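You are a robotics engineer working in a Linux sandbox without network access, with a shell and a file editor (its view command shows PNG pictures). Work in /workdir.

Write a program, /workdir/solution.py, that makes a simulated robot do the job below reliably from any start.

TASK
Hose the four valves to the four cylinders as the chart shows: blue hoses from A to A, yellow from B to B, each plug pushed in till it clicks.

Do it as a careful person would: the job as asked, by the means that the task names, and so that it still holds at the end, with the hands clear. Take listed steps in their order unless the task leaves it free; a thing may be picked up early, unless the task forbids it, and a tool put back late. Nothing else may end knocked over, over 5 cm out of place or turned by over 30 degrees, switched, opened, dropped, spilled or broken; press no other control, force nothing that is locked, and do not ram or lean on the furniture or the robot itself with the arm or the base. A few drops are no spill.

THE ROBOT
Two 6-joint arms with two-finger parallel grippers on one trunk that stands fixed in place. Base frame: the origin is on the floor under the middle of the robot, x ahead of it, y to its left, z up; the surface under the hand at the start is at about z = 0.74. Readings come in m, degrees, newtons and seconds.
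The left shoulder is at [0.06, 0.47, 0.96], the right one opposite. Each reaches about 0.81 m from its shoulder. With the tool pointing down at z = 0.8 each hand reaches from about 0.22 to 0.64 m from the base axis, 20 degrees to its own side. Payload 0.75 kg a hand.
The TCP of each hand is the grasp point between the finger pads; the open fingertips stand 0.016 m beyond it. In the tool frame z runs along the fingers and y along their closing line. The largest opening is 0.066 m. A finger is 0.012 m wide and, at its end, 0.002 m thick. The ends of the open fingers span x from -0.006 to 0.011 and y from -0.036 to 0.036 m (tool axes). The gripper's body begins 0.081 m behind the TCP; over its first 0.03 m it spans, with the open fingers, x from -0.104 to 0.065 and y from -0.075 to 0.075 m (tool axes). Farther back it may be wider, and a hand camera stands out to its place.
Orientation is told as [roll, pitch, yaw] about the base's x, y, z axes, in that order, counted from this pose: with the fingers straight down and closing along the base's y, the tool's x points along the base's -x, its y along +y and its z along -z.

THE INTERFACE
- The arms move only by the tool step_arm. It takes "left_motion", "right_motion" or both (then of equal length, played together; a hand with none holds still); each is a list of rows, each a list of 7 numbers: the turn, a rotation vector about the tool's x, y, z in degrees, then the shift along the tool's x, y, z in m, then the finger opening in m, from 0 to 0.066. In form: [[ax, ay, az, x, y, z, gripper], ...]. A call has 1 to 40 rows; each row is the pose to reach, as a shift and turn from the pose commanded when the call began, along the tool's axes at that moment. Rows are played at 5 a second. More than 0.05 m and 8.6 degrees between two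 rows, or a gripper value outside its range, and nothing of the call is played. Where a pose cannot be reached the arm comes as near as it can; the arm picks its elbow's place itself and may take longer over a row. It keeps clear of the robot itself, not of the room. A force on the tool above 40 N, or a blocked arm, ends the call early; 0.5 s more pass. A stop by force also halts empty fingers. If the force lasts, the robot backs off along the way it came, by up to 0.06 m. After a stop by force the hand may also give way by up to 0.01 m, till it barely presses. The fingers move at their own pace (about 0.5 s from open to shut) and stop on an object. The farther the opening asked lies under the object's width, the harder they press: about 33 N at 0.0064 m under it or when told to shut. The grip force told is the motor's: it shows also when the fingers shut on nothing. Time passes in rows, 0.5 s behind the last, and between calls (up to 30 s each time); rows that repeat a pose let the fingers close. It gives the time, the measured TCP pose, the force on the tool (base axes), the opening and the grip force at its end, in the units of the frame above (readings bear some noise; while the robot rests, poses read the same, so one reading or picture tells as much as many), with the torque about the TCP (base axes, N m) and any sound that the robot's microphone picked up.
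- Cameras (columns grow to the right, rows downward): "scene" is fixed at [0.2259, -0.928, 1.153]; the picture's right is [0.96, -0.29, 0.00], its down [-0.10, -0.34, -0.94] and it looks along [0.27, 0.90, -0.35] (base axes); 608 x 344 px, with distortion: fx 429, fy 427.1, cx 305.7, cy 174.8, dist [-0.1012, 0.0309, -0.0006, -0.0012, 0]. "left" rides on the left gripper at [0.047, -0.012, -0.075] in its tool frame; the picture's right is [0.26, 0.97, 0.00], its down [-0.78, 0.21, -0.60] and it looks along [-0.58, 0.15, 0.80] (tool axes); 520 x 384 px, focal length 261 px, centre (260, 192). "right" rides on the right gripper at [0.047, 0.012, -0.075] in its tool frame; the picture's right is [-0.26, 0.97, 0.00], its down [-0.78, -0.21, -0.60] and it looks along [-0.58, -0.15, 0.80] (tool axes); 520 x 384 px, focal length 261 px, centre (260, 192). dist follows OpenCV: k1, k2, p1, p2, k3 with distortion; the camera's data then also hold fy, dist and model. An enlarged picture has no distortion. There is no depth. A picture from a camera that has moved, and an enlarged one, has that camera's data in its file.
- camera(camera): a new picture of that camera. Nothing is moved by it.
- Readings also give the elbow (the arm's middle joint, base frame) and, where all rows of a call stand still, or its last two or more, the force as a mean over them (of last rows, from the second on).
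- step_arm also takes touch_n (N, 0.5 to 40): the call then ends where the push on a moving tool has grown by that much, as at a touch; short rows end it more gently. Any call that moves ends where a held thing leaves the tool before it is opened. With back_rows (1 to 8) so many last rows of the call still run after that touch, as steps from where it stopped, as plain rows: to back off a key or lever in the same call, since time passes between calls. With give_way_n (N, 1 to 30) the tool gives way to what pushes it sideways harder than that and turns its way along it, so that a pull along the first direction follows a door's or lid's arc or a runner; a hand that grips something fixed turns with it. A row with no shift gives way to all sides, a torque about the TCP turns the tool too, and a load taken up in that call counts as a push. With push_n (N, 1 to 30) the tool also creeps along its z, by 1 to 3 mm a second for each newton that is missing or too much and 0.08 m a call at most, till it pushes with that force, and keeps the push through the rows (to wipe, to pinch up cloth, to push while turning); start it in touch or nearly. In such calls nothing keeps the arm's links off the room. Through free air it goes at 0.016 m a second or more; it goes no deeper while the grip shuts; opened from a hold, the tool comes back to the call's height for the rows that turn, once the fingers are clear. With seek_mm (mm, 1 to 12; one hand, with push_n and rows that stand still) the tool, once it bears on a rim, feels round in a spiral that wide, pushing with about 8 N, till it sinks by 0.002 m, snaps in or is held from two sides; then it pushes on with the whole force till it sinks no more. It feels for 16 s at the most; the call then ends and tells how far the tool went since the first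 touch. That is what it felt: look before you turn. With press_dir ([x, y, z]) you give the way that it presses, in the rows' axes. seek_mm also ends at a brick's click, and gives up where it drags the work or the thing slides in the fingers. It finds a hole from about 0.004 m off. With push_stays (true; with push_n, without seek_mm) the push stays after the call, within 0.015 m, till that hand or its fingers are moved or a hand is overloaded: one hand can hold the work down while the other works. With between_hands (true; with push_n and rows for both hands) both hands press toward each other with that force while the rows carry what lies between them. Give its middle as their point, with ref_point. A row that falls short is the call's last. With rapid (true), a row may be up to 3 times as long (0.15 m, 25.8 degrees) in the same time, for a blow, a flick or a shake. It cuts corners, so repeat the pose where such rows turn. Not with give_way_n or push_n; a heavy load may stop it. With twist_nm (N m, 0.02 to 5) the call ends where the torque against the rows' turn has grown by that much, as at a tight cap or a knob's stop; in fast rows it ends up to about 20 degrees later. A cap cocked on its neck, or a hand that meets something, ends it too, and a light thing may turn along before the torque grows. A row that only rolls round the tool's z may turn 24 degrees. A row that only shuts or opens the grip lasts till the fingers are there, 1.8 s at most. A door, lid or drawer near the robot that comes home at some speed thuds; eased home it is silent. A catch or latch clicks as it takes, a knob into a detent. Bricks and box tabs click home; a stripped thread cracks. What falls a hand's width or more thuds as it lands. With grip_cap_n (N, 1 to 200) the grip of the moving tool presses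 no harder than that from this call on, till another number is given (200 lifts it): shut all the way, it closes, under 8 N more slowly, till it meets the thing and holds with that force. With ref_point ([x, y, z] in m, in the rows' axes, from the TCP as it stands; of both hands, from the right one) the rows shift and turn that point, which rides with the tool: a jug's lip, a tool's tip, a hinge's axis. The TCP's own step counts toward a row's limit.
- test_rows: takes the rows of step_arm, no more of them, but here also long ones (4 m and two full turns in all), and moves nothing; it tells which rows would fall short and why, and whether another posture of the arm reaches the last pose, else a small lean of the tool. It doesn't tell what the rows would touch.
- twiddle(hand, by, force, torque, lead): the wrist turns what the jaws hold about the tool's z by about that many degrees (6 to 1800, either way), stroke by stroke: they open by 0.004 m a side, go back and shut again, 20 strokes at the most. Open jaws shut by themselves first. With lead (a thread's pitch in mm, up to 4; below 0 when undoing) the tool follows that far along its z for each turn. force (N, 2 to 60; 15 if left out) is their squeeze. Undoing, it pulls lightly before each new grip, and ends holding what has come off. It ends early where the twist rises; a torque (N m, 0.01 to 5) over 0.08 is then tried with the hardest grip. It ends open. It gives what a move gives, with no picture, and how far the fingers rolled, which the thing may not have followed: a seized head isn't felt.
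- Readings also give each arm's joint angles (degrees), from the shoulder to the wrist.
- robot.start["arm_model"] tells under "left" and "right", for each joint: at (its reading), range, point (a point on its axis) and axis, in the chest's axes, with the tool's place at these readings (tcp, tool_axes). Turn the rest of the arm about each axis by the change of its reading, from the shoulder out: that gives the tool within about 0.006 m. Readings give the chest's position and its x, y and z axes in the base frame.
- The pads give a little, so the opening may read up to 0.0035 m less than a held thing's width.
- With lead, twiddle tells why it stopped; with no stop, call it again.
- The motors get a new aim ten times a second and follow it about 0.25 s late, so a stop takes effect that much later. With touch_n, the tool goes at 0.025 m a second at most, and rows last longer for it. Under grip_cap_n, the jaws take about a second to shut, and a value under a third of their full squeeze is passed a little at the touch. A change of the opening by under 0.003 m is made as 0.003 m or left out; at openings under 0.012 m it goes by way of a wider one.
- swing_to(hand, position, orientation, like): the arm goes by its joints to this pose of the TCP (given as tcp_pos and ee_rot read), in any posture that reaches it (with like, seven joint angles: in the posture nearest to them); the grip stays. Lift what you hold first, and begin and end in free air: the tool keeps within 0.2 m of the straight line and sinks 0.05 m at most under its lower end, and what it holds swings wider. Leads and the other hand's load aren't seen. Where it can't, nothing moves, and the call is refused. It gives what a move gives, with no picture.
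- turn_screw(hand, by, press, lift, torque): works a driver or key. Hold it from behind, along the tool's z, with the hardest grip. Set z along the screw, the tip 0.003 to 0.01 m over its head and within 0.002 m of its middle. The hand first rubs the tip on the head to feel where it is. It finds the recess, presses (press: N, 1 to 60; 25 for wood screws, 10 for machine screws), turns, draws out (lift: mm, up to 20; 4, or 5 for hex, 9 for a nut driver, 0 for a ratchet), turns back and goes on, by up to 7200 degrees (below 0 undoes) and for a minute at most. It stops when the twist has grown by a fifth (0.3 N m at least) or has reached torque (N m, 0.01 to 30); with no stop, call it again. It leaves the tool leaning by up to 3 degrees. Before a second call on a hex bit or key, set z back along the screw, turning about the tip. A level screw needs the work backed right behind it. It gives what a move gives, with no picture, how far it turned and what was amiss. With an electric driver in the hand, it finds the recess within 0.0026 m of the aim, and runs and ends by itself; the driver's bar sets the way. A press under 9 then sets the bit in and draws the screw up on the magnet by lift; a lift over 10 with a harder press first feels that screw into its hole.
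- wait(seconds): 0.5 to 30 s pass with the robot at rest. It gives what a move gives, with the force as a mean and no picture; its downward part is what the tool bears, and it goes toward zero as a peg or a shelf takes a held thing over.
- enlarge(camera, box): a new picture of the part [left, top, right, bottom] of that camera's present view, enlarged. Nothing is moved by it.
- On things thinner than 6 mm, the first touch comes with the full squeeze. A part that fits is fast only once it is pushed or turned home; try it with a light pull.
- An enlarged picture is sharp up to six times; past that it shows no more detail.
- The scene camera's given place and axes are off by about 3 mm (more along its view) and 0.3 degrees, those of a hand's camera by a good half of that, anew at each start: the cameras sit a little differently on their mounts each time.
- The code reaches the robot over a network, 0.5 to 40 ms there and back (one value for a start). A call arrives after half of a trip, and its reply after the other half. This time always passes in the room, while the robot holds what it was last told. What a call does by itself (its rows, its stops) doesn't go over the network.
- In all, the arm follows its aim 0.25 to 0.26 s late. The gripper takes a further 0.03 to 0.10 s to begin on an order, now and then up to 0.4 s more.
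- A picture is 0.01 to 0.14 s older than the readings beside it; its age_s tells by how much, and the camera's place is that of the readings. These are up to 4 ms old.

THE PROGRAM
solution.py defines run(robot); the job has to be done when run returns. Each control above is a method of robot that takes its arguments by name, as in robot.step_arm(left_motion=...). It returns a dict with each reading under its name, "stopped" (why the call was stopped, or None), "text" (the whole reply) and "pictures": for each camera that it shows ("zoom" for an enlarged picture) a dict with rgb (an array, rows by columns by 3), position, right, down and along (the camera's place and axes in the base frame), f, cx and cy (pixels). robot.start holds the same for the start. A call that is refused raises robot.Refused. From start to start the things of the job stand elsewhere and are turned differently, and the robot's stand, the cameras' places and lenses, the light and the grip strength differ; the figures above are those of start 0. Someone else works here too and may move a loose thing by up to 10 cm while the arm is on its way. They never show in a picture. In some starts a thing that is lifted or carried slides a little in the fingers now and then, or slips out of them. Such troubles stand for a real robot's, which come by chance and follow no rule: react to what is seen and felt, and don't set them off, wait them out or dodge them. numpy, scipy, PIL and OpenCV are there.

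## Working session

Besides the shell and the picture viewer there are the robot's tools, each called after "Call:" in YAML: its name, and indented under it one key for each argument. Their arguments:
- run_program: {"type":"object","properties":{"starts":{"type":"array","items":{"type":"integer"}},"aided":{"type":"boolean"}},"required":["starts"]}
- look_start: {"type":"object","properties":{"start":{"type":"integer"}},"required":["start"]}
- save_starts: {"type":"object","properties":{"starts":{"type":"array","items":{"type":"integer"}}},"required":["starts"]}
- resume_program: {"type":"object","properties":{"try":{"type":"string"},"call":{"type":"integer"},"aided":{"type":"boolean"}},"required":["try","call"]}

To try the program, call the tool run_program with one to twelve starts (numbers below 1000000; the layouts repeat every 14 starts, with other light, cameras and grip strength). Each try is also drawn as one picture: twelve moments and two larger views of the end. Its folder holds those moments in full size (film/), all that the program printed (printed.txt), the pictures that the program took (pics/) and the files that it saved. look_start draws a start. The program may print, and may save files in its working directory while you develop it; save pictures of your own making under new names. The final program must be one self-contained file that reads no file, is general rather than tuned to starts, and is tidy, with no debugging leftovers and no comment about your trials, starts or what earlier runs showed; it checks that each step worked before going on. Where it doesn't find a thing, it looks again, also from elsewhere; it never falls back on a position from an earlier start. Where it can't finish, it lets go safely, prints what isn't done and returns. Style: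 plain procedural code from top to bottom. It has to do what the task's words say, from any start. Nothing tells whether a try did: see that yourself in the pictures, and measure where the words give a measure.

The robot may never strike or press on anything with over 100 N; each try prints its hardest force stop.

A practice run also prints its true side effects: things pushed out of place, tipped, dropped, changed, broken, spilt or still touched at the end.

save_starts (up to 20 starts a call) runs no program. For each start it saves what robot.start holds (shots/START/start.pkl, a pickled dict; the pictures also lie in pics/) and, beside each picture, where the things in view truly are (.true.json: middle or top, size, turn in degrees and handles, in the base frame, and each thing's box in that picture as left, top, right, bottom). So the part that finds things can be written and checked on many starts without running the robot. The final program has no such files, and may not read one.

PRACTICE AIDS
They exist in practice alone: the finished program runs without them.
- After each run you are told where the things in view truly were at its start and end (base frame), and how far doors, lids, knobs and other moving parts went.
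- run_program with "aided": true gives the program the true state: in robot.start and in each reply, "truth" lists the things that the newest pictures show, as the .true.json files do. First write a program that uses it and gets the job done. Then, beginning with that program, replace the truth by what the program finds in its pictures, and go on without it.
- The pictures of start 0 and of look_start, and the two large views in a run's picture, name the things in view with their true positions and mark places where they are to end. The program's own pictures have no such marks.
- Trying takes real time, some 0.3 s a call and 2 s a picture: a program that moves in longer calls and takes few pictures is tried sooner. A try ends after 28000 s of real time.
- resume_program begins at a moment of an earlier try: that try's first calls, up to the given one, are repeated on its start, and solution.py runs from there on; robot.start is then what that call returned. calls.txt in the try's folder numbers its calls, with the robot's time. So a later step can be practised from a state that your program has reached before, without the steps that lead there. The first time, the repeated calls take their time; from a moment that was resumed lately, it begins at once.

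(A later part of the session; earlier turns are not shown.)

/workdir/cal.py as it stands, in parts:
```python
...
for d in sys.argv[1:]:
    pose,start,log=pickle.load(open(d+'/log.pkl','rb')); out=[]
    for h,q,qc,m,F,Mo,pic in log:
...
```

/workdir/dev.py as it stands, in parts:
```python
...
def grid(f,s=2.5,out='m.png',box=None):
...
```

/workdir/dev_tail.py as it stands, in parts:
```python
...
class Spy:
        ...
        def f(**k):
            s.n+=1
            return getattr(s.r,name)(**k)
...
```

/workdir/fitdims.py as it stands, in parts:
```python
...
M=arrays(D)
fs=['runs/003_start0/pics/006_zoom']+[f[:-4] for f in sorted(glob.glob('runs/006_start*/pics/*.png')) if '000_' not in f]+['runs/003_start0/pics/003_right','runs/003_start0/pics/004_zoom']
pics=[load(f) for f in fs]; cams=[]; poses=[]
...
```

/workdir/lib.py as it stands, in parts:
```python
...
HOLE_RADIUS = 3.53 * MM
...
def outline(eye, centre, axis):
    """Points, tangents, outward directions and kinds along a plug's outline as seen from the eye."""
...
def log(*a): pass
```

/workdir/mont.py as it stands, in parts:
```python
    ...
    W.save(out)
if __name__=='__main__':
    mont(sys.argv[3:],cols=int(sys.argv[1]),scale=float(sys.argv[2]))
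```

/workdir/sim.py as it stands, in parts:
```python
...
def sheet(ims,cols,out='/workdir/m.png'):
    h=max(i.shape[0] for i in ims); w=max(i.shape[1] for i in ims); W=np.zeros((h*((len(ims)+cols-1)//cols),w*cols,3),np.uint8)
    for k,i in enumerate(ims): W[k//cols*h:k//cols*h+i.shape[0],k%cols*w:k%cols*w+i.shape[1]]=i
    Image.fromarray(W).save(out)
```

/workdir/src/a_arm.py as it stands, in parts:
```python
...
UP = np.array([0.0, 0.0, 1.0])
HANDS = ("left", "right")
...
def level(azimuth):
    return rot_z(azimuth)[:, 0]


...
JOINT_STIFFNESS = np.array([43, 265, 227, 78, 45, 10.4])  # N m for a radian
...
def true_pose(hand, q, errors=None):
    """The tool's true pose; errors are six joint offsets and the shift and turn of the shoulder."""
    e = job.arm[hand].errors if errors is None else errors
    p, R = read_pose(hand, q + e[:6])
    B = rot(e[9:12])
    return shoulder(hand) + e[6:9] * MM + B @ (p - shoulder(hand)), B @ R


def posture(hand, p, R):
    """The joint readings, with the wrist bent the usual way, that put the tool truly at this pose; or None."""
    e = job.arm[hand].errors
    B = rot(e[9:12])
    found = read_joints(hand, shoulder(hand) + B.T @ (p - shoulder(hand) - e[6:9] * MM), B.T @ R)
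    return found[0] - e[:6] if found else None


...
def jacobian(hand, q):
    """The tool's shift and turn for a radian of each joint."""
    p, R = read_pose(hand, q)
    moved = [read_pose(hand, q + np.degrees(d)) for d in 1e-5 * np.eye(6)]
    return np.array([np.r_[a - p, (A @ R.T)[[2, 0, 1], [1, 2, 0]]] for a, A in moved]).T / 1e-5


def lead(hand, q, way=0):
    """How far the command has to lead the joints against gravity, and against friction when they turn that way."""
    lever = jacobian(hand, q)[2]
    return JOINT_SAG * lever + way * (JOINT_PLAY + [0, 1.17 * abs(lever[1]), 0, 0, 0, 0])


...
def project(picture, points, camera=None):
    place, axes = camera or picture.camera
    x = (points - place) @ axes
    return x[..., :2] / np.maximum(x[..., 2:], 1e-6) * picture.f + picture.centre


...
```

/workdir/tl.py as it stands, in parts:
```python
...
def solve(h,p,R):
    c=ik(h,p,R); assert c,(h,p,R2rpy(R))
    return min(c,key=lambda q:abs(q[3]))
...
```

```bash
cd /workdir; cut -c1-330 runs/018_start17/dev.log | tail -60
```

```text
39 69.8 closed left 0.0115 ('slant 46', array([-2.2,  0. , -0.6]))
44 82.7 held left 0.81 [-1.  -0.3  1.6] [ 1.6 -0.6 -1.7] 0.0115
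45 82.7 upright right 0.92 0.86 [0.3735 0.0639 0.9294] [ 0.0221 -0.0192 -0.9996]
47 83.8 upright right 0.94 0.91 [0.3748 0.0584 0.9295] [ 0.0236 -0.0361 -0.9991]
49 84.9 upright right 0.95 0.91 [0.3748 0.058  0.9296] [ 0.0248 -0.0318 -0.9992]
49 84.9 hangs [ 3.  8. 10.]
51 87.3 upright right 0.95 0.85 [0.3751 0.0578 0.9295] [ 0.0248 -0.0258 -0.9994]
51 87.3   off [30.1 -0.5 -1.5]
53 88.9 upright right 0.91 0.96 [0.3755 0.0578 0.9295] [ 0.0225 -0.0337 -0.9992]
53 88.9   off [ 1.5  0.2 -0.5]
54 90.2 closed right 0.0111 ('slant 50', array([-0.5,  0. ,  0.5]))
55 90.2 held right 1.0 [-0.1 -0.8 -0. ] [ 0.  -0.4 -0.1] 0.0111
57 99.2 plug_in right ('cylinder', 2, 'A') 0 60 ('slant 50', array([-0.5, -0.8,  0.4]))
60 102.2 held right 0.93 [ 0.4  0.  -0.1] [ 0.3 -0.2 -0.3] 0.0111
60 102.2 hole 1.0 [ 0.2 -0.3  0.4]
63 105.8 try 0 [-0.8  1.2  2.3] [ 0.5 -0.2 -1.3] [ 1.6 -0.8 -2. ]
67 110.5 try 0 [-0.4  0.7  2.3] [ 1.1 -0.5 -1.4] [ 0.9 -0.5 -1.9]
70 113.0 held right 0.79 [ 0.1  0.3 -0.4] [ 3.8  0.6 -5.1] 0.0107
70 113.0 hole 1.0 [ 0.5 -0.3  0.6]
73 116.8 try 0 [ 1.5 -1.2  3.5] [ 2.  -1.3 -0.7] [ 1.7 -1.3 -0.6]
77 121.5 try 1.2 [2.2 0.7 3.9] [ 2.8 -0.7 -0.8] [ 2.8 -0.9 -0.7]
80 123.9 held right 0.96 [-0.3 -0.  -0.3] [-2.4 -0.3  3.4] 0.0107
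80 123.9 hole 1.0 [ 0.2 -0.5  0.5]
83 127.5 try 0 [-0.5 -1.3  1.1] [ 0.3 -0.3 -2. ] [-0.5  0.1 -3.2]
84 128.6 push 14 [-0.1 -0.2 -7.2] [-0. -1. 18.] 
85 129.7 push 22 [ -0.8  -0.1 -11.2] [ 4.  3. 24.] snap
89 133.9 upright right 0.9 0.78 [ 0.4794 -0.1326  0.8061] [ 0.009   0.0113 -0.9999]
89 133.9 SEAT ('cylinder', 2, 'A') True [ 0.2  0.5 10.4] [ 0.7  0.4 10.9]
91 138.6 plug_in left ('valve', 3, 'A') 4 -70 ('slant 49', array([-4.2, -0.3, -0.4]))
94 143.2 held left 0.87 [-0.1  0.3 -0.9] [-1.4  0.3  1.5] 0.0115
94 143.2 hole 0.0 [0.  0.1 0.1]
97 146.9 try 0 [-2.3  1.4  0.1] [ 1.7 -0.3  0.4] [ 2.  -0.6  0.1]
101 151.8 try 0 [-0.1 -0.7  1.4] [-0.2 -0.1 -1.3] [-0.6 -0.  -2.8]
104 154.7 held left 0.91 [-0.7  0.2  1.3] [-0.2  0.9  0.2] 0.0115
104 154.7 hole 0.08 [0.2 0.2 0.4]
107 158.7 try 0 [ 0.4 -0.   3. ] [ 0.3  0.1 -1.3] [-0.7  0.5 -3.4]
108 159.8 push 14 [-2.   0.3 -5. ] [-0.  2. 19.] 
109 160.9 push 22 [-2.8 -0.1 -5.8] [ 0.  1. 23.] 
110 162.7 STOP time_s: 162.7
left_tcp_pos: [0.3836, -0.153, 0.797]
left_ee_rot: [-1.2, -41.6, -70.3]
left_force: [-4.1, 6.9, 0.0]
left_moment: [-0.07, -0.12, 0.01]
left_opening: 0.0
left_finger_force: 21.1
left_joint angles: [60.3, 61.1, 0.0, 49.7, 16.1, 29.2, -21.7]
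left_elbow: [0.2039, 0.2171, 1.053]
right_tcp_pos: [0.3274, -0.2921, 1.037]
right_ee_rot: [-5.0, -11.7, 37.8]
right_force: [-0.3, -0.8, -0.6]
right_moment: [0.06, 0.06, -0.02]
right_opening: 0.0241
right_finger_force: 0.0
right_joint angles: [36.6, -14.6, 0.0, 111.0, -5.0, 71.9, 0.3]
right_elbow: [0.046, -0.4808, 1.2649]
left joints allow a turn about the tool's z of: [150.0, -190.0]
chest position: [-0.0002, -0.0002, 0.96]
chest axes: [[1.0, 0.0, 0.0], [0.0, 1.0, 0.0], [0.0, 0.0, 1.0]]
stopped in row 3 (left hand): the held thing left the tool; the commanded pose is now the measured one
110 162.7 SETBACK stopped in row 3 (left hand): the held thing left the tool; the commanded pose is now the measured one
```

```bash
cd /workdir && grep -v "plug \[" runs/018_start15/dev.log | cut -c1-200 | head -24; echo; grep -v "plug \[" runs/018_start23/dev.log | cut -c1-200 | tail -32
```

```text
31 50.9   calibrated [-45.74 -49.41   0.71   0.02   0.02  -0.  ] [0.2 0.4 0.2 0.3 0.2 0.1 0.1 0.2 0.3 0.4 0.3 0.2 0.4 0.3]
32 55.7 plan cost 10
32 55.7 plan [(('left', ('valve', 3, 'B'), 48), ('right', ('cylinder', 2, 'B'), 48)), (('left', ('valve', 2, 'B'), 48), ('right', ('cylinder', 3, 'B'), 48)), (('left', ('valve', 2, 'A'), 48), ('right'
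32 55.7 HOSE 0 (('left', ('valve', 3, 'B'), 48), ('right', ('cylinder', 2, 'B'), 48))
39 74.4 pick right (1, 48, 0, 8) 0.88 0.89 [-0.2  1.4 -1. ] [ 0.1237  0.9922 -0.0121]
42 77.7 closed right 0.0 ('slant 47', array([-24.9,   0. ,   4.1]))
43 79.0 SETBACK the fingers didn't close on a plug
53 98.1 pick right (1, 48, 0, 0) 0.89 0.82 [-0.7  1.2 -0.9] [ 0.1283  0.9916 -0.0153]
56 103.5 closed right 0.0 ('slant 47', array([-24.3,   0. ,   5.5]))
57 105.3 SETBACK the fingers didn't close on a plug
67 123.8 pick right (1, 48, 0, 0) 0.89 0.77 [-0.4  1.2 -0.9] [ 0.1219  0.9924 -0.0144]
70 129.3 closed right 0.0 ('slant 48', array([-23.4,   0. ,   5.9]))
71 131.0 SETBACK the fingers didn't close on a plug
81 149.0 pick right (1, 48, 0, 0) 0.89 0.84 [ 0.3  1.1 -1. ] [ 0.1216  0.9925 -0.0122]
84 154.5 closed right 0.0 ('slant 48', array([-22.,   0.,   7.]))
85 156.7 SETBACK the fingers didn't close on a plug
95 174.9 pick right (1, 48, 0, 0) 0.89 0.77 [ 0.4  1.3 -0.8] [ 0.1559  0.9876 -0.0151]
98 180.2 closed right 0.0 ('slant 48', array([-19.9,   0. ,   7. ]))
99 181.5 SETBACK the fingers didn't close on a plug
109 199.8 pick right (1, 48, 0, 0) 0.88 0.81 [ 0.6  1.3 -0.9] [ 0.1576  0.9874 -0.0128]
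112 205.1 closed right 0.0 ('slant 48', array([-19.2,   0. ,   7.2]))
113 206.4 SETBACK the fingers didn't close on a plug
123 224.9 pick right (1, 48, 0, 0) 0.87 0.76 [ 0.9  0.9 -0.6] [ 0.3229  0.9464 -0.0082]
126 230.2 closed right 0.0 ('slant 49', array([-18.2,   0. ,   8.2]))

81 130.6 push 22 [ -0.5   0.5 -10.6] [ 5. -1. 18.] 
82 131.7 push 30 [ -1.1   0.5 -11.9] [ 6. -6. 23.] snap
86 135.9 upright left 0.87 0.81 [0.3027 0.122  0.8054] [ 0.056  -0.0367 -0.9978]
86 135.9 SEAT ('valve', 0, 'B') True [-0.   0.1 10.8] [-0.4  0.  11.7]
88 140.1 plug_in right ('cylinder', 1, 'B') 0 40 ('slant 46', array([-3.3, -0.1,  0.1]))
91 145.1 held right 0.79 [-0.5  0.5  0.2] [ 0.7 -0.4 -0.7] 0.0109
91 145.1 hole 1.0 [ 1.   0.1 -0.4]
94 149.0 try 0 [ 0.5 -0.2  3.1] [ 0.7  0.2 -0.7] [-1.2  0.2 -3.7]
95 150.1 push 14 [-1.7 -0.  -6.8] [-2. -1. 16.] 
96 151.5 push 22 [-3.4 -0.1 -8.5] [ 4.  5. 19.] 
97 153.3 STOP time_s: 153.3
left_tcp_pos: [0.3236, 0.2803, 1.04]
left_ee_rot: [-3.4, -14.6, -36.9]
left_force: [-0.3, 0.0, -1.1]
left_moment: [-0.13, -0.08, -0.03]
left_opening: 0.0238
left_finger_force: 0.2
left_joint angles: [33.0, -15.6, 0.0, 111.7, 4.7, 69.7, -5.4]
left_elbow: [0.041, 0.4829, 1.265]
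right_tcp_pos: [0.4826, 0.0666, 0.7925]
right_ee_rot: [-0.4, -41.3, 38.7]
right_force: [-1.5, -2.6, 3.4]
right_moment: [0.1, 0.04, 0.11]
right_opening: 0.0
right_finger_force: 25.6
right_joint angles: [55.0, 57.4, 0.0, 58.0, -25.3, 26.8, 35.3]
right_elbow: [0.223, -0.2369, 1.0711]
right joints allow a turn about the tool's z of: [140.0, -210.0]
chest position: [-0.0001, 0.0001, 0.9598]
chest axes: [[1.0, 0.0, 0.0002], [0.0, 1.0, 0.0001], [-0.0002, -0.0001, 1.0]]
stopped in row 3 (right hand): the held thing left the tool; the commanded pose is now the measured one
97 153.3 SETBACK stopped in row 3 (right hand): the held thing left the tool; the commanded pose is now the measured one
```

```bash
cd /workdir && cat > ld.py <<'EOF'
from sim import *
import json,glob,sys,os
def rundir(r): return r if os.path.isdir(r) else 'runs/'+r
def picfiles(run):
    d=rundir(run); calls=[int(l.split()[0]) for l in open(d+'/calls.txt') if l.split()[-1] in ('camera','enlarge')]
    files=[f for f in sorted(glob.glob(d+'/pics/*.png'),key=lambda f:int(os.path.basename(f).split('_')[0])) if not os.path.basename(f).startswith('000')]
    return dict(zip(calls[::-1],files[::-1]))
def load(run):
    d=rundir(run); st=sorted(glob.glob(d+'/state_*.pkl'),key=lambda f:int(f.split('_')[-1][:-4]))
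    if st: vars(job).update(pickle.load(open(st[0],'rb')))
    F=picfiles(run); L={}
    for e in pickle.load(open(d+'/log.pkl','rb')):
        e['file']=F[e['picture'].n]; L[e['picture'].n]=e
    return L
def pic(e):
    e['picture'].rgb=np.array(Image.open(e['file']).convert('RGB')); return e['picture']
def annotate(e):
    P=pic(e); im=np.uint8(255*(P.rgb/255.)**0.75).copy()
    if e.get('c') is not None:
        for u in project(P,outline(P.camera[0],e['c'],e['a'])[0]): cv2.circle(im,np.int32(u),1,(255,0,0),-1)
    if e.get('port') is not None:
        for a in range(0,360,30): cv2.circle(im,np.int32(project(P,e['port']+HOLE_RADIUS*level(a))),1,(0,255,0),-1)
    cv2.putText(im,f"{P.n} {e['kind']} {e['t']:.0f}",(4,16),0,0.55,(255,0,255),2)
    return im
if __name__=='__main__':
    # python3 ld.py cols scale run:n,n,n run:kind ...
    ims=[]
    for a in sys.argv[3:]:
        run,ns=a.split(':'); L=load(run)
        for n in ns.split(','):
            for e in ([L[int(n)]] if n.isdigit() else [e for e in L.values() if e['kind']==n]):
                im=annotate(e); cv2.putText(im,run[-7:],(4,36),0,0.5,(255,0,255),1)
                ims.append(cv2.resize(im,None,fx=float(sys.argv[2]),fy=float(sys.argv[2]),interpolation=cv2.INTER_AREA))
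    sheet(ims,int(sys.argv[1]))
EOF
python3 ld.py 3 0.9 018_start17:60,70,89,94,104 018_start23:91; grep "at plug" runs/018_start1[45]/dev.log | head -30; grep -c . runs/018_start14/dev.log
```

```text
runs/018_start14/dev.log:38 69.8 at plug [0.4 0.6 0.2]
runs/018_start14/dev.log:91 157.2 at plug [ 2.8 -1.6  4.9]
runs/018_start14/dev.log:105 181.1 at plug [ 4.3 -1.3  7.2]
runs/018_start14/dev.log:119 205.1 at plug [ 3.2 -1.8  6.5]
runs/018_start14/dev.log:133 228.9 at plug [ 5.7 -1.1  7.1]
runs/018_start14/dev.log:147 254.6 at plug [ 3.7 -0.7  8.9]
runs/018_start14/dev.log:161 278.7 at plug [ 1.7 -1.5  5.6]
runs/018_start14/dev.log:172 292.1 at plug [ 3.5 -2.   5.8]
runs/018_start14/dev.log:196 333.8 at plug [ 4.  -1.7  8.1]
runs/018_start14/dev.log:210 359.1 at plug [ 3.8 -1.9  8.2]
runs/018_start15/dev.log:41 76.4 at plug [-1.1 -3.7 23.2]
runs/018_start15/dev.log:55 102.2 at plug [-4.8 -4.5 23. ]
runs/018_start15/dev.log:69 127.9 at plug [-4.3 -4.9 22.1]
runs/018_start15/dev.log:83 153.2 at plug [-4.1 -6.2 20.8]
runs/018_start15/dev.log:97 178.8 at plug [-4.  -6.  18.8]
runs/018_start15/dev.log:111 203.8 at plug [-3.2 -6.4 18. ]
runs/018_start15/dev.log:125 228.8 at plug [-3.1 -7.2 17. ]
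runs/018_start15/dev.log:139 255.0 at plug [-1.7 -6.7 17.6]
runs/018_start15/dev.log:163 300.1 at plug [-3.4 -2.2 23.9]
runs/018_start15/dev.log:177 325.5 at plug [-4.3 -5.8 20.7]
runs/018_start15/dev.log:191 350.8 at plug [-2.5 -6.3 20.7]
runs/018_start15/dev.log:205 376.5 at plug [-3.1 -5.3 19.7]
runs/018_start15/dev.log:219 401.3 at plug [-2.3 -6.8 18.8]
247
```

View /workdir/m.png

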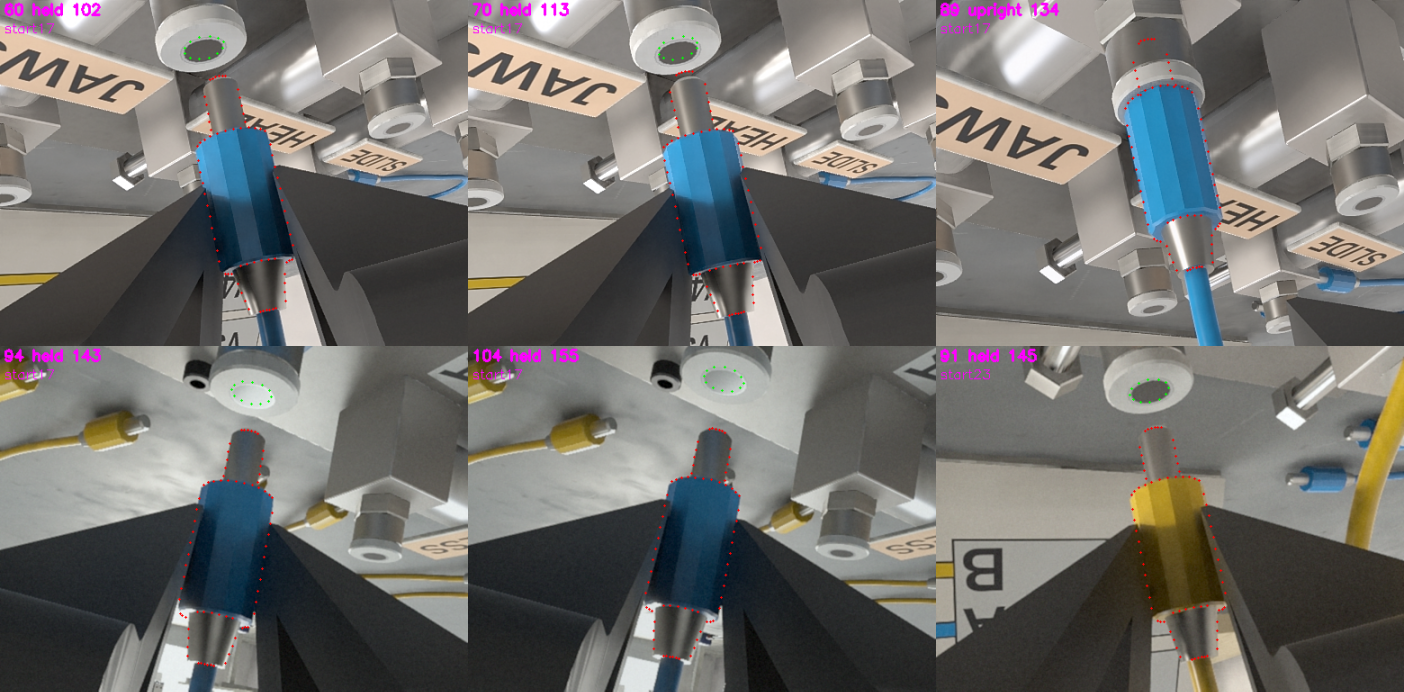

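```bash
cd /workdir && grep -v "plug \[0\|_moment\|_elbow\|chest\|finger_force\|allow a turn" runs/018_start14/dev.log | cut -c1-200 | sed -n 3,95p
```

```text
32 58.0 plan [(('left', ('valve', 3, 'A'), 48), ('right', ('cylinder', 2, 'A'), 48)), (('left', ('cylinder', 1, 'A'), 48), ('right', ('valve', 0, 'A'), 48)), (('left', ('valve', 3, 'B'), 48), ('right'
32 58.0 HOSE 0 (('left', ('valve', 3, 'A'), 48), ('right', ('cylinder', 2, 'A'), 48))
36 66.6 pick left (1, 48, 0, 0) 0.88 0.77 [-0.4 -0.3 -0.8] [-0.0313 -0.9994 -0.0129]
39 71.1 closed left 0.0115 ('slant 47', array([-1.6,  0. ,  0.6]))
43 82.8 held left 0.95 [0.  0.5 0.6] [ 0.6  0.6 -0.6] 0.0115
44 82.8 upright right 0.87 0.95 [0.414  0.0709 0.9309] [ 0.0163 -0.0269 -0.9995]
46 84.0 upright right 0.96 0.84 [0.4159 0.0604 0.9309] [ 0.023  -0.0198 -0.9995]
48 85.1 upright right 0.94 0.86 [0.4166 0.0582 0.9308] [ 0.0244 -0.0268 -0.9993]
48 85.1 hangs [ 3.  8. 11.]
50 87.7 upright right 0.95 0.89 [0.4167 0.0576 0.9308] [ 0.0249 -0.026  -0.9994]
50 87.7   off [29.2  0.2 -2. ]
52 89.3 upright right 0.91 0.97 [0.417  0.0581 0.9308] [ 0.0202 -0.0367 -0.9991]
52 89.3   off [ 0.3  0.3 -0.6]
53 90.7 closed right 0.0113 ('slant 50', array([0.6, 0. , 0.6]))
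54 90.7 held right 0.95 [-0.  -0.1  0.1] [-0.1 -0.9  0.1] 0.0113
56 100.8 plug_in left ('valve', 3, 'A') 0 -70 ('slant 48', array([-2.1,  0.5,  1. ]))
59 103.9 held left 0.98 [ 0.5 -1.5 -0.1] [-1.1 -0.5  1.2] 0.0115
59 103.9 hole 0.0 [ 0.  -0.1  0.1]
62 107.6 try 0 [-1.3  0.6  1.3] [1.6 0.5 0. ] [2.1 0.4 0.2]
66 112.6 try 0 [ 1.3 -0.   3.9] [ 0.6 -0.9 -0.8] [-0.7 -0.7 -2.6]
69 115.5 held left 0.92 [-0.6  0.1  0.6] [-1.7  0.3  1.7] 0.0115
69 115.5 hole 0.31 [ 0.4 -0.4  0. ]
72 119.2 try 0 [-0.9 -0.8  0.9] [-0.5 -0.7 -1.7] [-0.9 -0.8 -3.4]
73 120.4 push 14 [-1.5 -0.4 -6.6] [ 10. -13.  17.] 
74 121.5 push 22 [-2.3 -0.4 -7.2] [-6.  5. 23.] 
75 123.0 STOP time_s: 123.0
left_tcp_pos: [0.435, -0.0996, 0.7914]
left_ee_rot: [-1.9, -38.4, -70.7]
left_force: [-5.6, 5.7, -2.4]
left_opening: 0.0
left_joint angles: [53.0, 58.9, 0.0, 53.8, 23.8, 33.0, -34.5]
right_tcp_pos: [0.4515, -0.2795, 0.9188]
right_ee_rot: [-1.1, -50.3, 89.4]
right_force: [4.1, 0.7, 0.5]
right_opening: 0.0113
right_joint angles: [5.4, 17.8, 0.0, 109.3, 59.5, 62.3, -117.6]
stops so far: 1, the hardest at 44 N
stopped in row 3 (left hand): the force on the tool passed its limit at 44 N (the readings are from after the stop); the commanded pose is now the measured one
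75 123.0 SETBACK stopped in row 3 (left hand): the force on the tool passed its limit at 44 N (the readings are from after the stop); the commanded pose is now the measured one
80 136.0 STOP time_s: 136.0
left_tcp_pos: [0.3256, 0.2875, 1.0484]
left_ee_rot: [-0.8, -17.6, -35.4]
left_force: [-1.1, 0.0, 0.4]
left_opening: 0.066
left_joint angles: [33.7, -18.1, 0.0, 112.9, 1.4, 67.8, -2.2]
right_tcp_pos: [0.4355, -0.2785, 1.2363]
right_ee_rot: [43.5, 68.4, -50.8]
right_force: [1.6, -0.6, 1.8]
right_opening: 0.0
right_joint angles: [0.0, -0.8, 0.0, 85.3, 74.0, 85.3, 81.7]
heard: thud
stops so far: 1, the hardest at 44 N
stopped in row 24 (right hand): the held thing left the tool; the commanded pose is now the measured one
80 136.0 SETBACK stopped in row 24 (right hand): the held thing left the tool; the commanded pose is now the measured one
89 153.6 pick left (1, 48, 0, 0) 0.88 0.78 [-0.4 -0.9 -0.5] [-0.1238 -0.9922 -0.0169]
91 157.2 at plug [ 2.8 -1.6  4.9]
92 158.6 closed left 0.0101 ('slant 47', array([-6.4,  0. , -1.2]))
93 160.2 STOP time_s: 160.2
left_tcp_pos: [0.4442, 0.1964, 0.7907]
left_ee_rot: [-1.0, 42.6, 81.1]
left_force: [-0.2, -1.2, 0.3]
left_opening: 0.0
left_joint angles: [19.1, 37.0, 0.0, 101.9, 60.3, 49.9, 56.2]
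right_tcp_pos: [0.3335, -0.2712, 1.0509]
right_ee_rot: [0.5, -17.6, 35.6]
right_force: [-0.8, 0.4, 0.1]
right_opening: 0.0239
right_joint angles: [35.7, -15.2, 0.0, 109.8, 0.6, 67.9, -0.2]
stops so far: 1, the hardest at 44 N
stopped in row 3 (left hand): the held thing left the tool; the commanded pose is now the measured one
93 160.2 SETBACK stopped in row 3 (left hand): the held thing left the tool; the commanded pose is now the measured one
103 177.5 pick left (1, 48, 0, 0) 0.89 0.77 [-0.1 -1.5 -0.8] [-0.1227 -0.9924 -0.0096]
105 181.1 at plug [ 4.3 -1.3  7.2]
106 182.4 closed left 0.0 ('slant 47', array([-8.7,  0. , -0.8]))
107 184.2 SETBACK the fingers didn't close on a plug
117 201.5 pick left (1, 48, 0, 0) 0.87 0.74 [ 0.  -1.2 -0.9] [-0.1948 -0.9808 -0.008 ]
119 205.1 at plug [ 3.2 -1.8  6.5]
120 206.4 closed left 0.009 ('slant 47', array([-7.9,  0. , -1.1]))
121 208.0 SETBACK the fingers didn't close on a plug
131 225.3 pick left (1, 48, 10, 0) 0.87 0.76 [ 0.1 -1.5 -0.9] [-0.2341 -0.9721 -0.0142]
133 228.9 at plug [ 5.7 -1.1  7.1]
134 230.2 closed left 0.0 ('slant 47', array([-8.6,  0. , -0.7]))
135 232.0 SETBACK the fingers didn't close on a plug
145 250.8 pick left (1, 48, 10, 8) 0.88 0.7 [-0.1 -1.7 -0.7] [ 0.0518 -0.9985 -0.0201]
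147 254.6 at plug [ 3.7 -0.7  8.9]
148 255.9 closed left 0.0 ('slant 48', array([-10.5,   0. ,  -1.7]))
149 257.7 SETBACK the fingers didn't close on a plug
159 275.2 pick left (1, 48, 0, 0) 0.88 0.76 [-0.7 -1.  -0.6] [-0.0994 -0.9949 -0.0142]
161 278.7 at plug [ 1.7 -1.5  5.6]
162 279.5 STOP time_s: 279.5
left_tcp_pos: [0.4453, 0.1964, 0.7634]
left_ee_rot: [-1.0, 43.0, 82.9]
left_force: [-3.6, 1.2, 1.4]
```

```bash
cd /workdir && python3 ld.py 3 0.8 018_start14:pick 018_start15:39,53 2>&1 | tail -3
```

```text
(no output)
```

View /workdir/m.png

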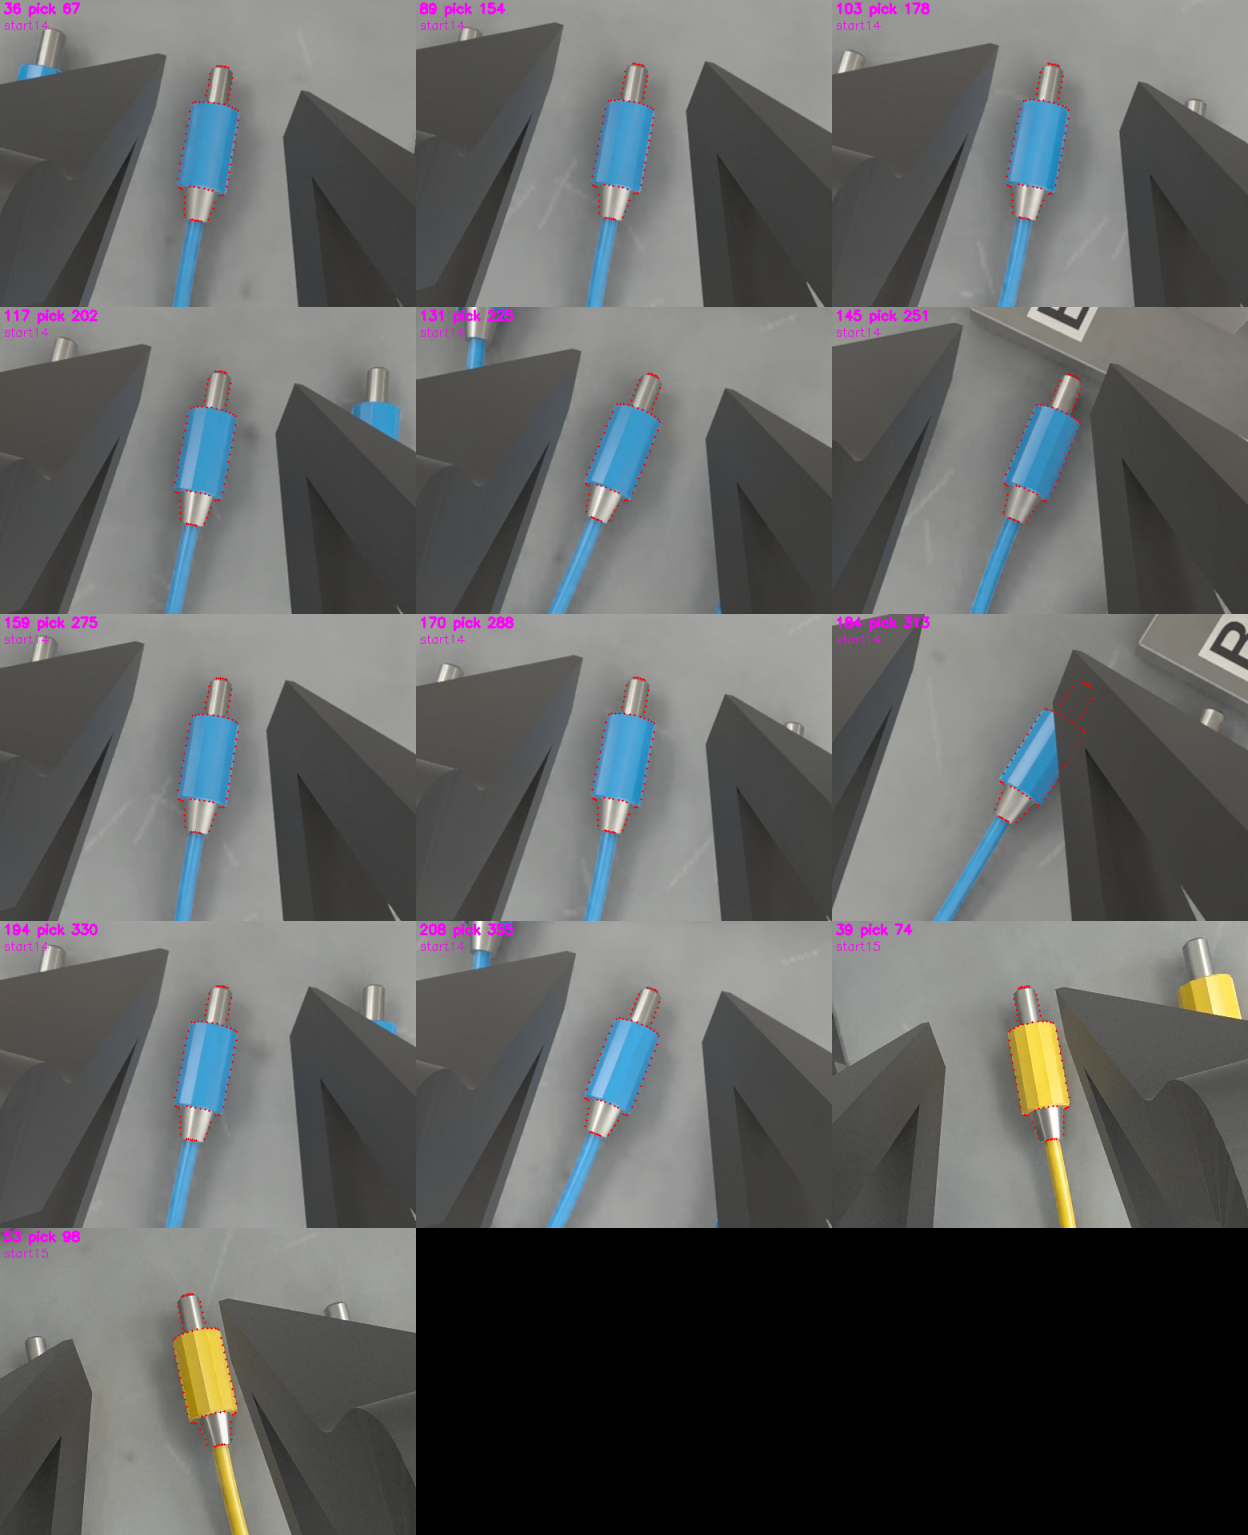

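```bash
cd /workdir && cat > t.py <<'EOF'
from ld import *
np.set_printoptions(precision=2)
for run,h,a,b in (('018_start14','left',71,75),('018_start17','right',82,86),('018_start17','left',106,110),('018_start23','left',78,83),('018_start23','right',93,97)):
    L=load(run); N=[n for n in pickle.load(open(f'runs/{run}/notes.pkl','rb')) if n[0]=='play' and a<=n[5]<=b]
    q0=N[0][3][h][0]; print(run,h,q0.round(0), 'dq for 5mm down', posture(h,true_pose(h,q0)[0]-0.005*UP,true_pose(h,q0)[1])-q0)
    for n in N:
        q=n[3][h][0]; cmd=n[2][0][h]; e=cmd-q-lead(h,q); J=jacobian(h,q)
        w=np.linalg.solve(J.T,np.radians(e)*JOINT_STIFFNESS)
        print('  ',n[5],'dq',q-q0,'e',e,'F',w[:3].round(0),'read',np.round(n[3][h][1]),'open',n[3][h][3],n[3][h][4])
EOF
python3 t.py
```

```text
018_start14 left [ 53.  57.  53.  24.  31. -34.] dq for 5mm down [ 0.    0.48  0.05  0.38 -0.48 -0.43]
   71 dq [0. 0. 0. 0. 0. 0.] e [-0.16  1.14  0.29 -0.08 -0.27 -0.02] F [  8. -11.  -9.] read [-10.  14.   5.] open 0.0115 32.1
   72 dq [ 0.08  0.28 -0.49 -0.91  0.52  0.66] e [ 0.2   1.62  1.31  0.34  0.32 -0.7 ] F [ -8.  12. -14.] read [-7. 10.  6.] open 0.0115 31.9
   73 dq [-0.13  0.43  0.02  0.66 -0.04 -0.83] e [-0.03  3.48  1.81 -1.01  1.64  0.18] F [  9. -15. -24.] read [ 10. -13.  17.] open 0.0115 32.0
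   74 dq [-0.13  0.4   0.11  0.49  0.07 -0.91] e [-0.03  4.73  2.56 -1.07  2.76  0.23] F [ 11. -17. -33.] read [-6.  5. 23.] open 0.0115 31.8
   75 dq [-0.23  2.04  1.05  0.38  2.27 -1.08] e [ 0.07  4.27  2.44 -1.21  1.77  0.38] F [  5. -10. -31.] read [-6.  6. -2.] open 0.0 21.8
018_start17 right [  31.   31.  112.  110.   28. -136.] dq for 5mm down [-0.    0.76 -0.04  1.34  0.3  -1.5 ]
   82 dq [0. 0. 0. 0. 0. 0.] e [ 0.26  0.79  0.35 -0.52 -0.29  0.44] F [ 5.  1. -6.] read [2. 0. 4.] open 0.0107 30.0
   83 dq [ 0.11  0.02  0.13  0.3  -0.27  0.16] e [ 0.16  1.34  0.63 -1.36 -1.09  0.77] F [11.  2. -6.] read [2. 2. 8.] open 0.0107 29.9
   84 dq [ 0.42  0.5  -0.03  1.44 -0.97 -0.81] e [-0.17  2.88  1.46 -1.08 -1.38 -0.19] F [  9.   2. -27.] read [-0. -1. 18.] open 0.0107 30.0
   85 dq [ 0.55  0.92 -0.06  1.95 -1.27 -1.75] e [-0.3   3.37  2.12 -1.91 -2.29  0.78] F [ 10.  -1. -26.] read [ 4.  3. 24.] open 0.0107 30.0
   86 dq [ 0.19  1.16 -0.21  0.92 -0.3  -1.2 ] e [-0.16 -0.09  0.01  0.17  0.23 -0.1 ] F [-2. -1. -0.] read [ 2.  4. -1.] open 0.0107 30.2
018_start17 left [ 60.  59.  49.  17.  26. -22.] dq for 5mm down [ 0.    0.49  0.02  0.32 -0.48 -0.35]
   106 dq [0. 0. 0. 0. 0. 0.] e [-0.14  1.17  0.25 -0.23  0.06  0.23] F [  8. -17.  -9.] read [-6.  7.  5.] open 0.0115 29.4
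   107 dq [ 0.04  0.02  0.26 -0.53 -0.17  0.67] e [ 0.27  1.93  0.54 -0.13  1.51  0.03] F [ 14. -26. -13.] read [ 3. -5.  6.] open 0.0115 29.7
   108 dq [-0.05  0.07  0.28 -0.2   0.24  0.38] e [ 0.36  3.93  1.53 -0.22  2.13 -0.12] F [ 19. -34. -29.] read [-0.  2. 19.] open 0.0115 30.2
   109 dq [-0.2   0.17  0.09  0.67  0.81 -0.35] e [ 0.51  5.09  2.59 -1.25  3.04  0.62] F [ 12. -29. -35.] read [ 0.  1. 23.] open 0.0115 30.3
   110 dq [-0.12  1.59  0.53 -0.63  3.14  0.19] e [ 0.43  4.91  3.02 -0.09  2.18  0.09] F [  0.  -0. -37.] read [-4.  7.  0.] open 0.0 21.1
018_start23 left [  64.   17.  135. -118.   27.  142.] dq for 5mm down [-0.    1.    0.01 -1.7   0.55  1.89]
   78 dq [0. 0. 0. 0. 0. 0.] e [-0.32  0.57  0.36 -0.23  0.02  0.33] F [  1.   3. -12.] read [-2. -1.  8.] open 0.0109 33.5
   79 dq [-0.14  0.01  0.11 -0.58 -0.18  0.39] e [ 0.26  1.    0.59  0.83 -0.94 -0.52] F [-3. -6. -7.] read [ 2. -1.  6.] open 0.0109 33.2
   80 dq [-0.51  0.85  0.07 -2.8  -0.21  2.92] e [ 0.3   2.17  1.45  1.1  -1.56 -0.48] F [ -4.  -6. -23.] read [ 2. -0. 20.] open 0.0109 32.6
   81 dq [-0.57  1.13  0.14 -3.14 -0.43  3.01] e [ 0.36  2.59  1.9   1.65 -2.66 -0.58] F [ -7.  -7. -24.] read [ 5. -1. 18.] open 0.0108 33.2
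   82 dq [-0.83  1.14 -0.03 -2.9  -1.25  2.67] e [ 0.63  3.29  2.59  1.64 -3.14 -0.24] F [ -9.  -3. -35.] read [ 6. -6. 23.] open 0.0108 33.0
   83 dq [-0.08  1.45 -0.02 -1.82  0.14  2.45] e [ 0.09 -0.25  0.11 -0.43  0.55  0.22] F [-1.  6. -0.] read [ 2. -3.  0.] open 0.0108 33.2
018_start23 right [ 54.  55.  57. -24.  24.  34.] dq for 5mm down [ 0.    0.51  0.01 -0.53 -0.47  0.58]
   93 dq [0. 0. 0. 0. 0. 0.] e [ 0.35  1.14  0.53 -0.87 -0.08  0.95] F [ -4.   2. -12.] read [2. 1. 4.] open 0.0109 32.7
   94 dq [ 0.17  0.12  0.12 -0.66  0.39  0.37] e [0.17 1.78 0.95 0.25 0.71 0.11] F [  4.   5. -13.] read [-4. -8.  7.] open 0.0109 32.6
   95 dq [ 0.18  0.37  0.21 -1.    0.21  0.82] e [-0.28  3.58  1.84  0.1   1.8   0.43] F [  7.  11. -27.] read [-2. -1. 16.] open 0.0108 32.7
   96 dq [ 0.37  0.42  0.26 -1.68  0.79  1.26] e [-0.47  4.75  2.65  0.98  2.56 -0.02] F [ 12.  12. -34.] read [ 4.  5. 19.] open 0.011 33.4
   97 dq [ 0.86  1.99  1.13 -1.42  3.23  1.22] e [-0.95  4.38  2.61  0.91  1.43  0.01] F [  5.   2. -33.] read [-2. -3.  3.] open 0.0 25.6
```

```bash
cd /workdir && cat > t.py <<'EOF'
from ld import *
import matplotlib; matplotlib.use('Agg'); import matplotlib.pyplot as plt
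np.set_printoptions(precision=2)
fig,ax=plt.subplots(2,3,figsize=(15,9))
for run,col in (('018_start17','r'),('018_start23','b'),('018_start14','g')):
    L=load(run); N=[n for n in pickle.load(open(f'runs/{run}/notes.pkl','rb')) if n[0]=='play' and 55<n[5]<(75 if '14' in run else 110 if '17' in run else 97)]
    for h,m in (('left','o'),('right','x')):
        E=[];T=[]
        for n in N:
            if h not in n[2][0]: continue
            q=n[3][h][0]; E.append(n[2][0][h]-q-lead(h,q)); T.append(-jacobian(h,q).T@np.r_[n[3][h][1],n[3][h][2]])
        E=np.array(E);T=np.array(T)
        for j in range(6):
            ax.flat[j].plot(E[:,j],T[:,j],col+m); x=np.array([E[:,j].min(),E[:,j].max()]); ax.flat[j].plot(x,np.radians(x)*JOINT_STIFFNESS[j],'k',lw=.5); ax.flat[j].grid(True); ax.flat[j].set_title(str(j))
plt.tight_layout(); plt.savefig('m.png',dpi=80)
EOF
python3 t.py
```

```text
Traceback (most recent call last):
  File "/workdir/t.py", line 2, in <module>
    import matplotlib; matplotlib.use('Agg'); import matplotlib.pyplot as plt
    ^^^^^^^^^^^^^^^^^
ModuleNotFoundError: No module named 'matplotlib'
```

View /workdir/m.png

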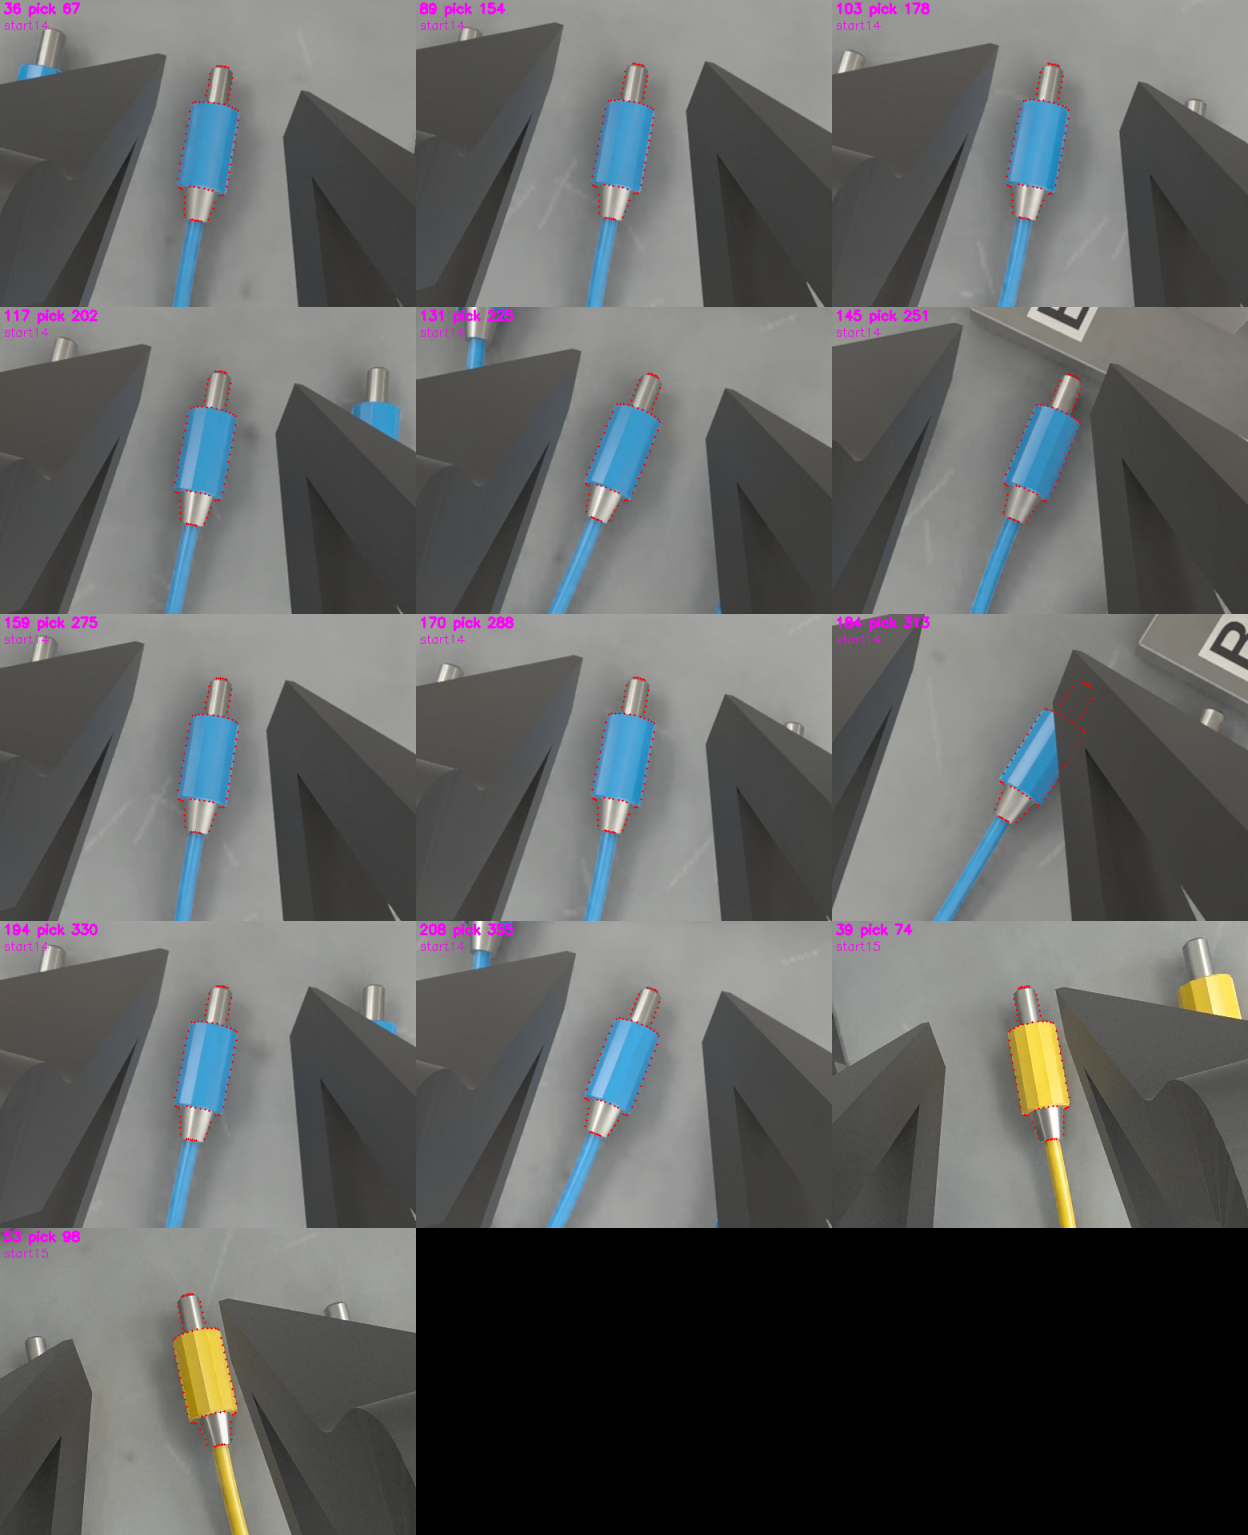

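```bash
cd /workdir && cat >> sim.py <<'EOF'
def scatter(series,title='',size=(420,330),lines=()):
    X=np.concatenate([s[0] for s in series]); Y=np.concatenate([s[1] for s in series]); im=np.full((size[1],size[0],3),255,np.uint8)
    x0,x1,y0,y1=X.min(),X.max(),Y.min(),Y.max(); dx=(x1-x0)*.06+1e-9; dy=(y1-y0)*.06+1e-9
    f=lambda x,y:(int((x-x0+dx)/(x1-x0+2*dx)*size[0]),int(size[1]-(y-y0+dy)/(y1-y0+2*dy)*size[1]))
    cv2.line(im,f(x0,0),f(x1,0),(190,190,190)); cv2.line(im,f(0,y0),f(0,y1),(190,190,190))
    for a,b in lines: cv2.line(im,f(x0,a*x0+b),f(x1,a*x1+b),(0,0,0))
    for k,s in enumerate(series):
        for x,y in zip(s[0],s[1]): cv2.circle(im,f(x,y),2,[(220,0,0),(0,0,220),(0,150,0),(200,120,0),(150,0,150),(0,150,150)][k%6],-1)
    cv2.putText(im,f'{title} x {x0:.2f}..{x1:.2f} y {y0:.2f}..{y1:.2f}',(4,14),0,.45,(0,0,0),1); cv2.rectangle(im,(0,0),(size[0]-1,size[1]-1),(0,0,0))
    return im
EOF
cat > t.py <<'EOF'
from ld import *
np.set_printoptions(precision=2)
S=[]
for run in ('018_start17','018_start23','018_start14'):
    L=load(run); N=[n for n in pickle.load(open(f'runs/{run}/notes.pkl','rb')) if n[0]=='play' and 55<n[5]<(75 if '14' in run else 110 if '17' in run else 97)]
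    for h in HANDS:
        E=[];T=[]
        for n in N:
            if h not in n[2][0]: continue
            q=n[3][h][0]; E.append(n[2][0][h]-q-lead(h,q)); T.append(-jacobian(h,q).T@np.r_[n[3][h][1],n[3][h][2]])
        if E: S.append((np.array(E),np.array(T)))
sheet([scatter([(E[:,j],T[:,j]) for E,T in S],str(j),lines=[(np.radians(JOINT_STIFFNESS[j]),0)]) for j in range(6)],3)
EOF
python3 t.py
```

```text
(no output)
```

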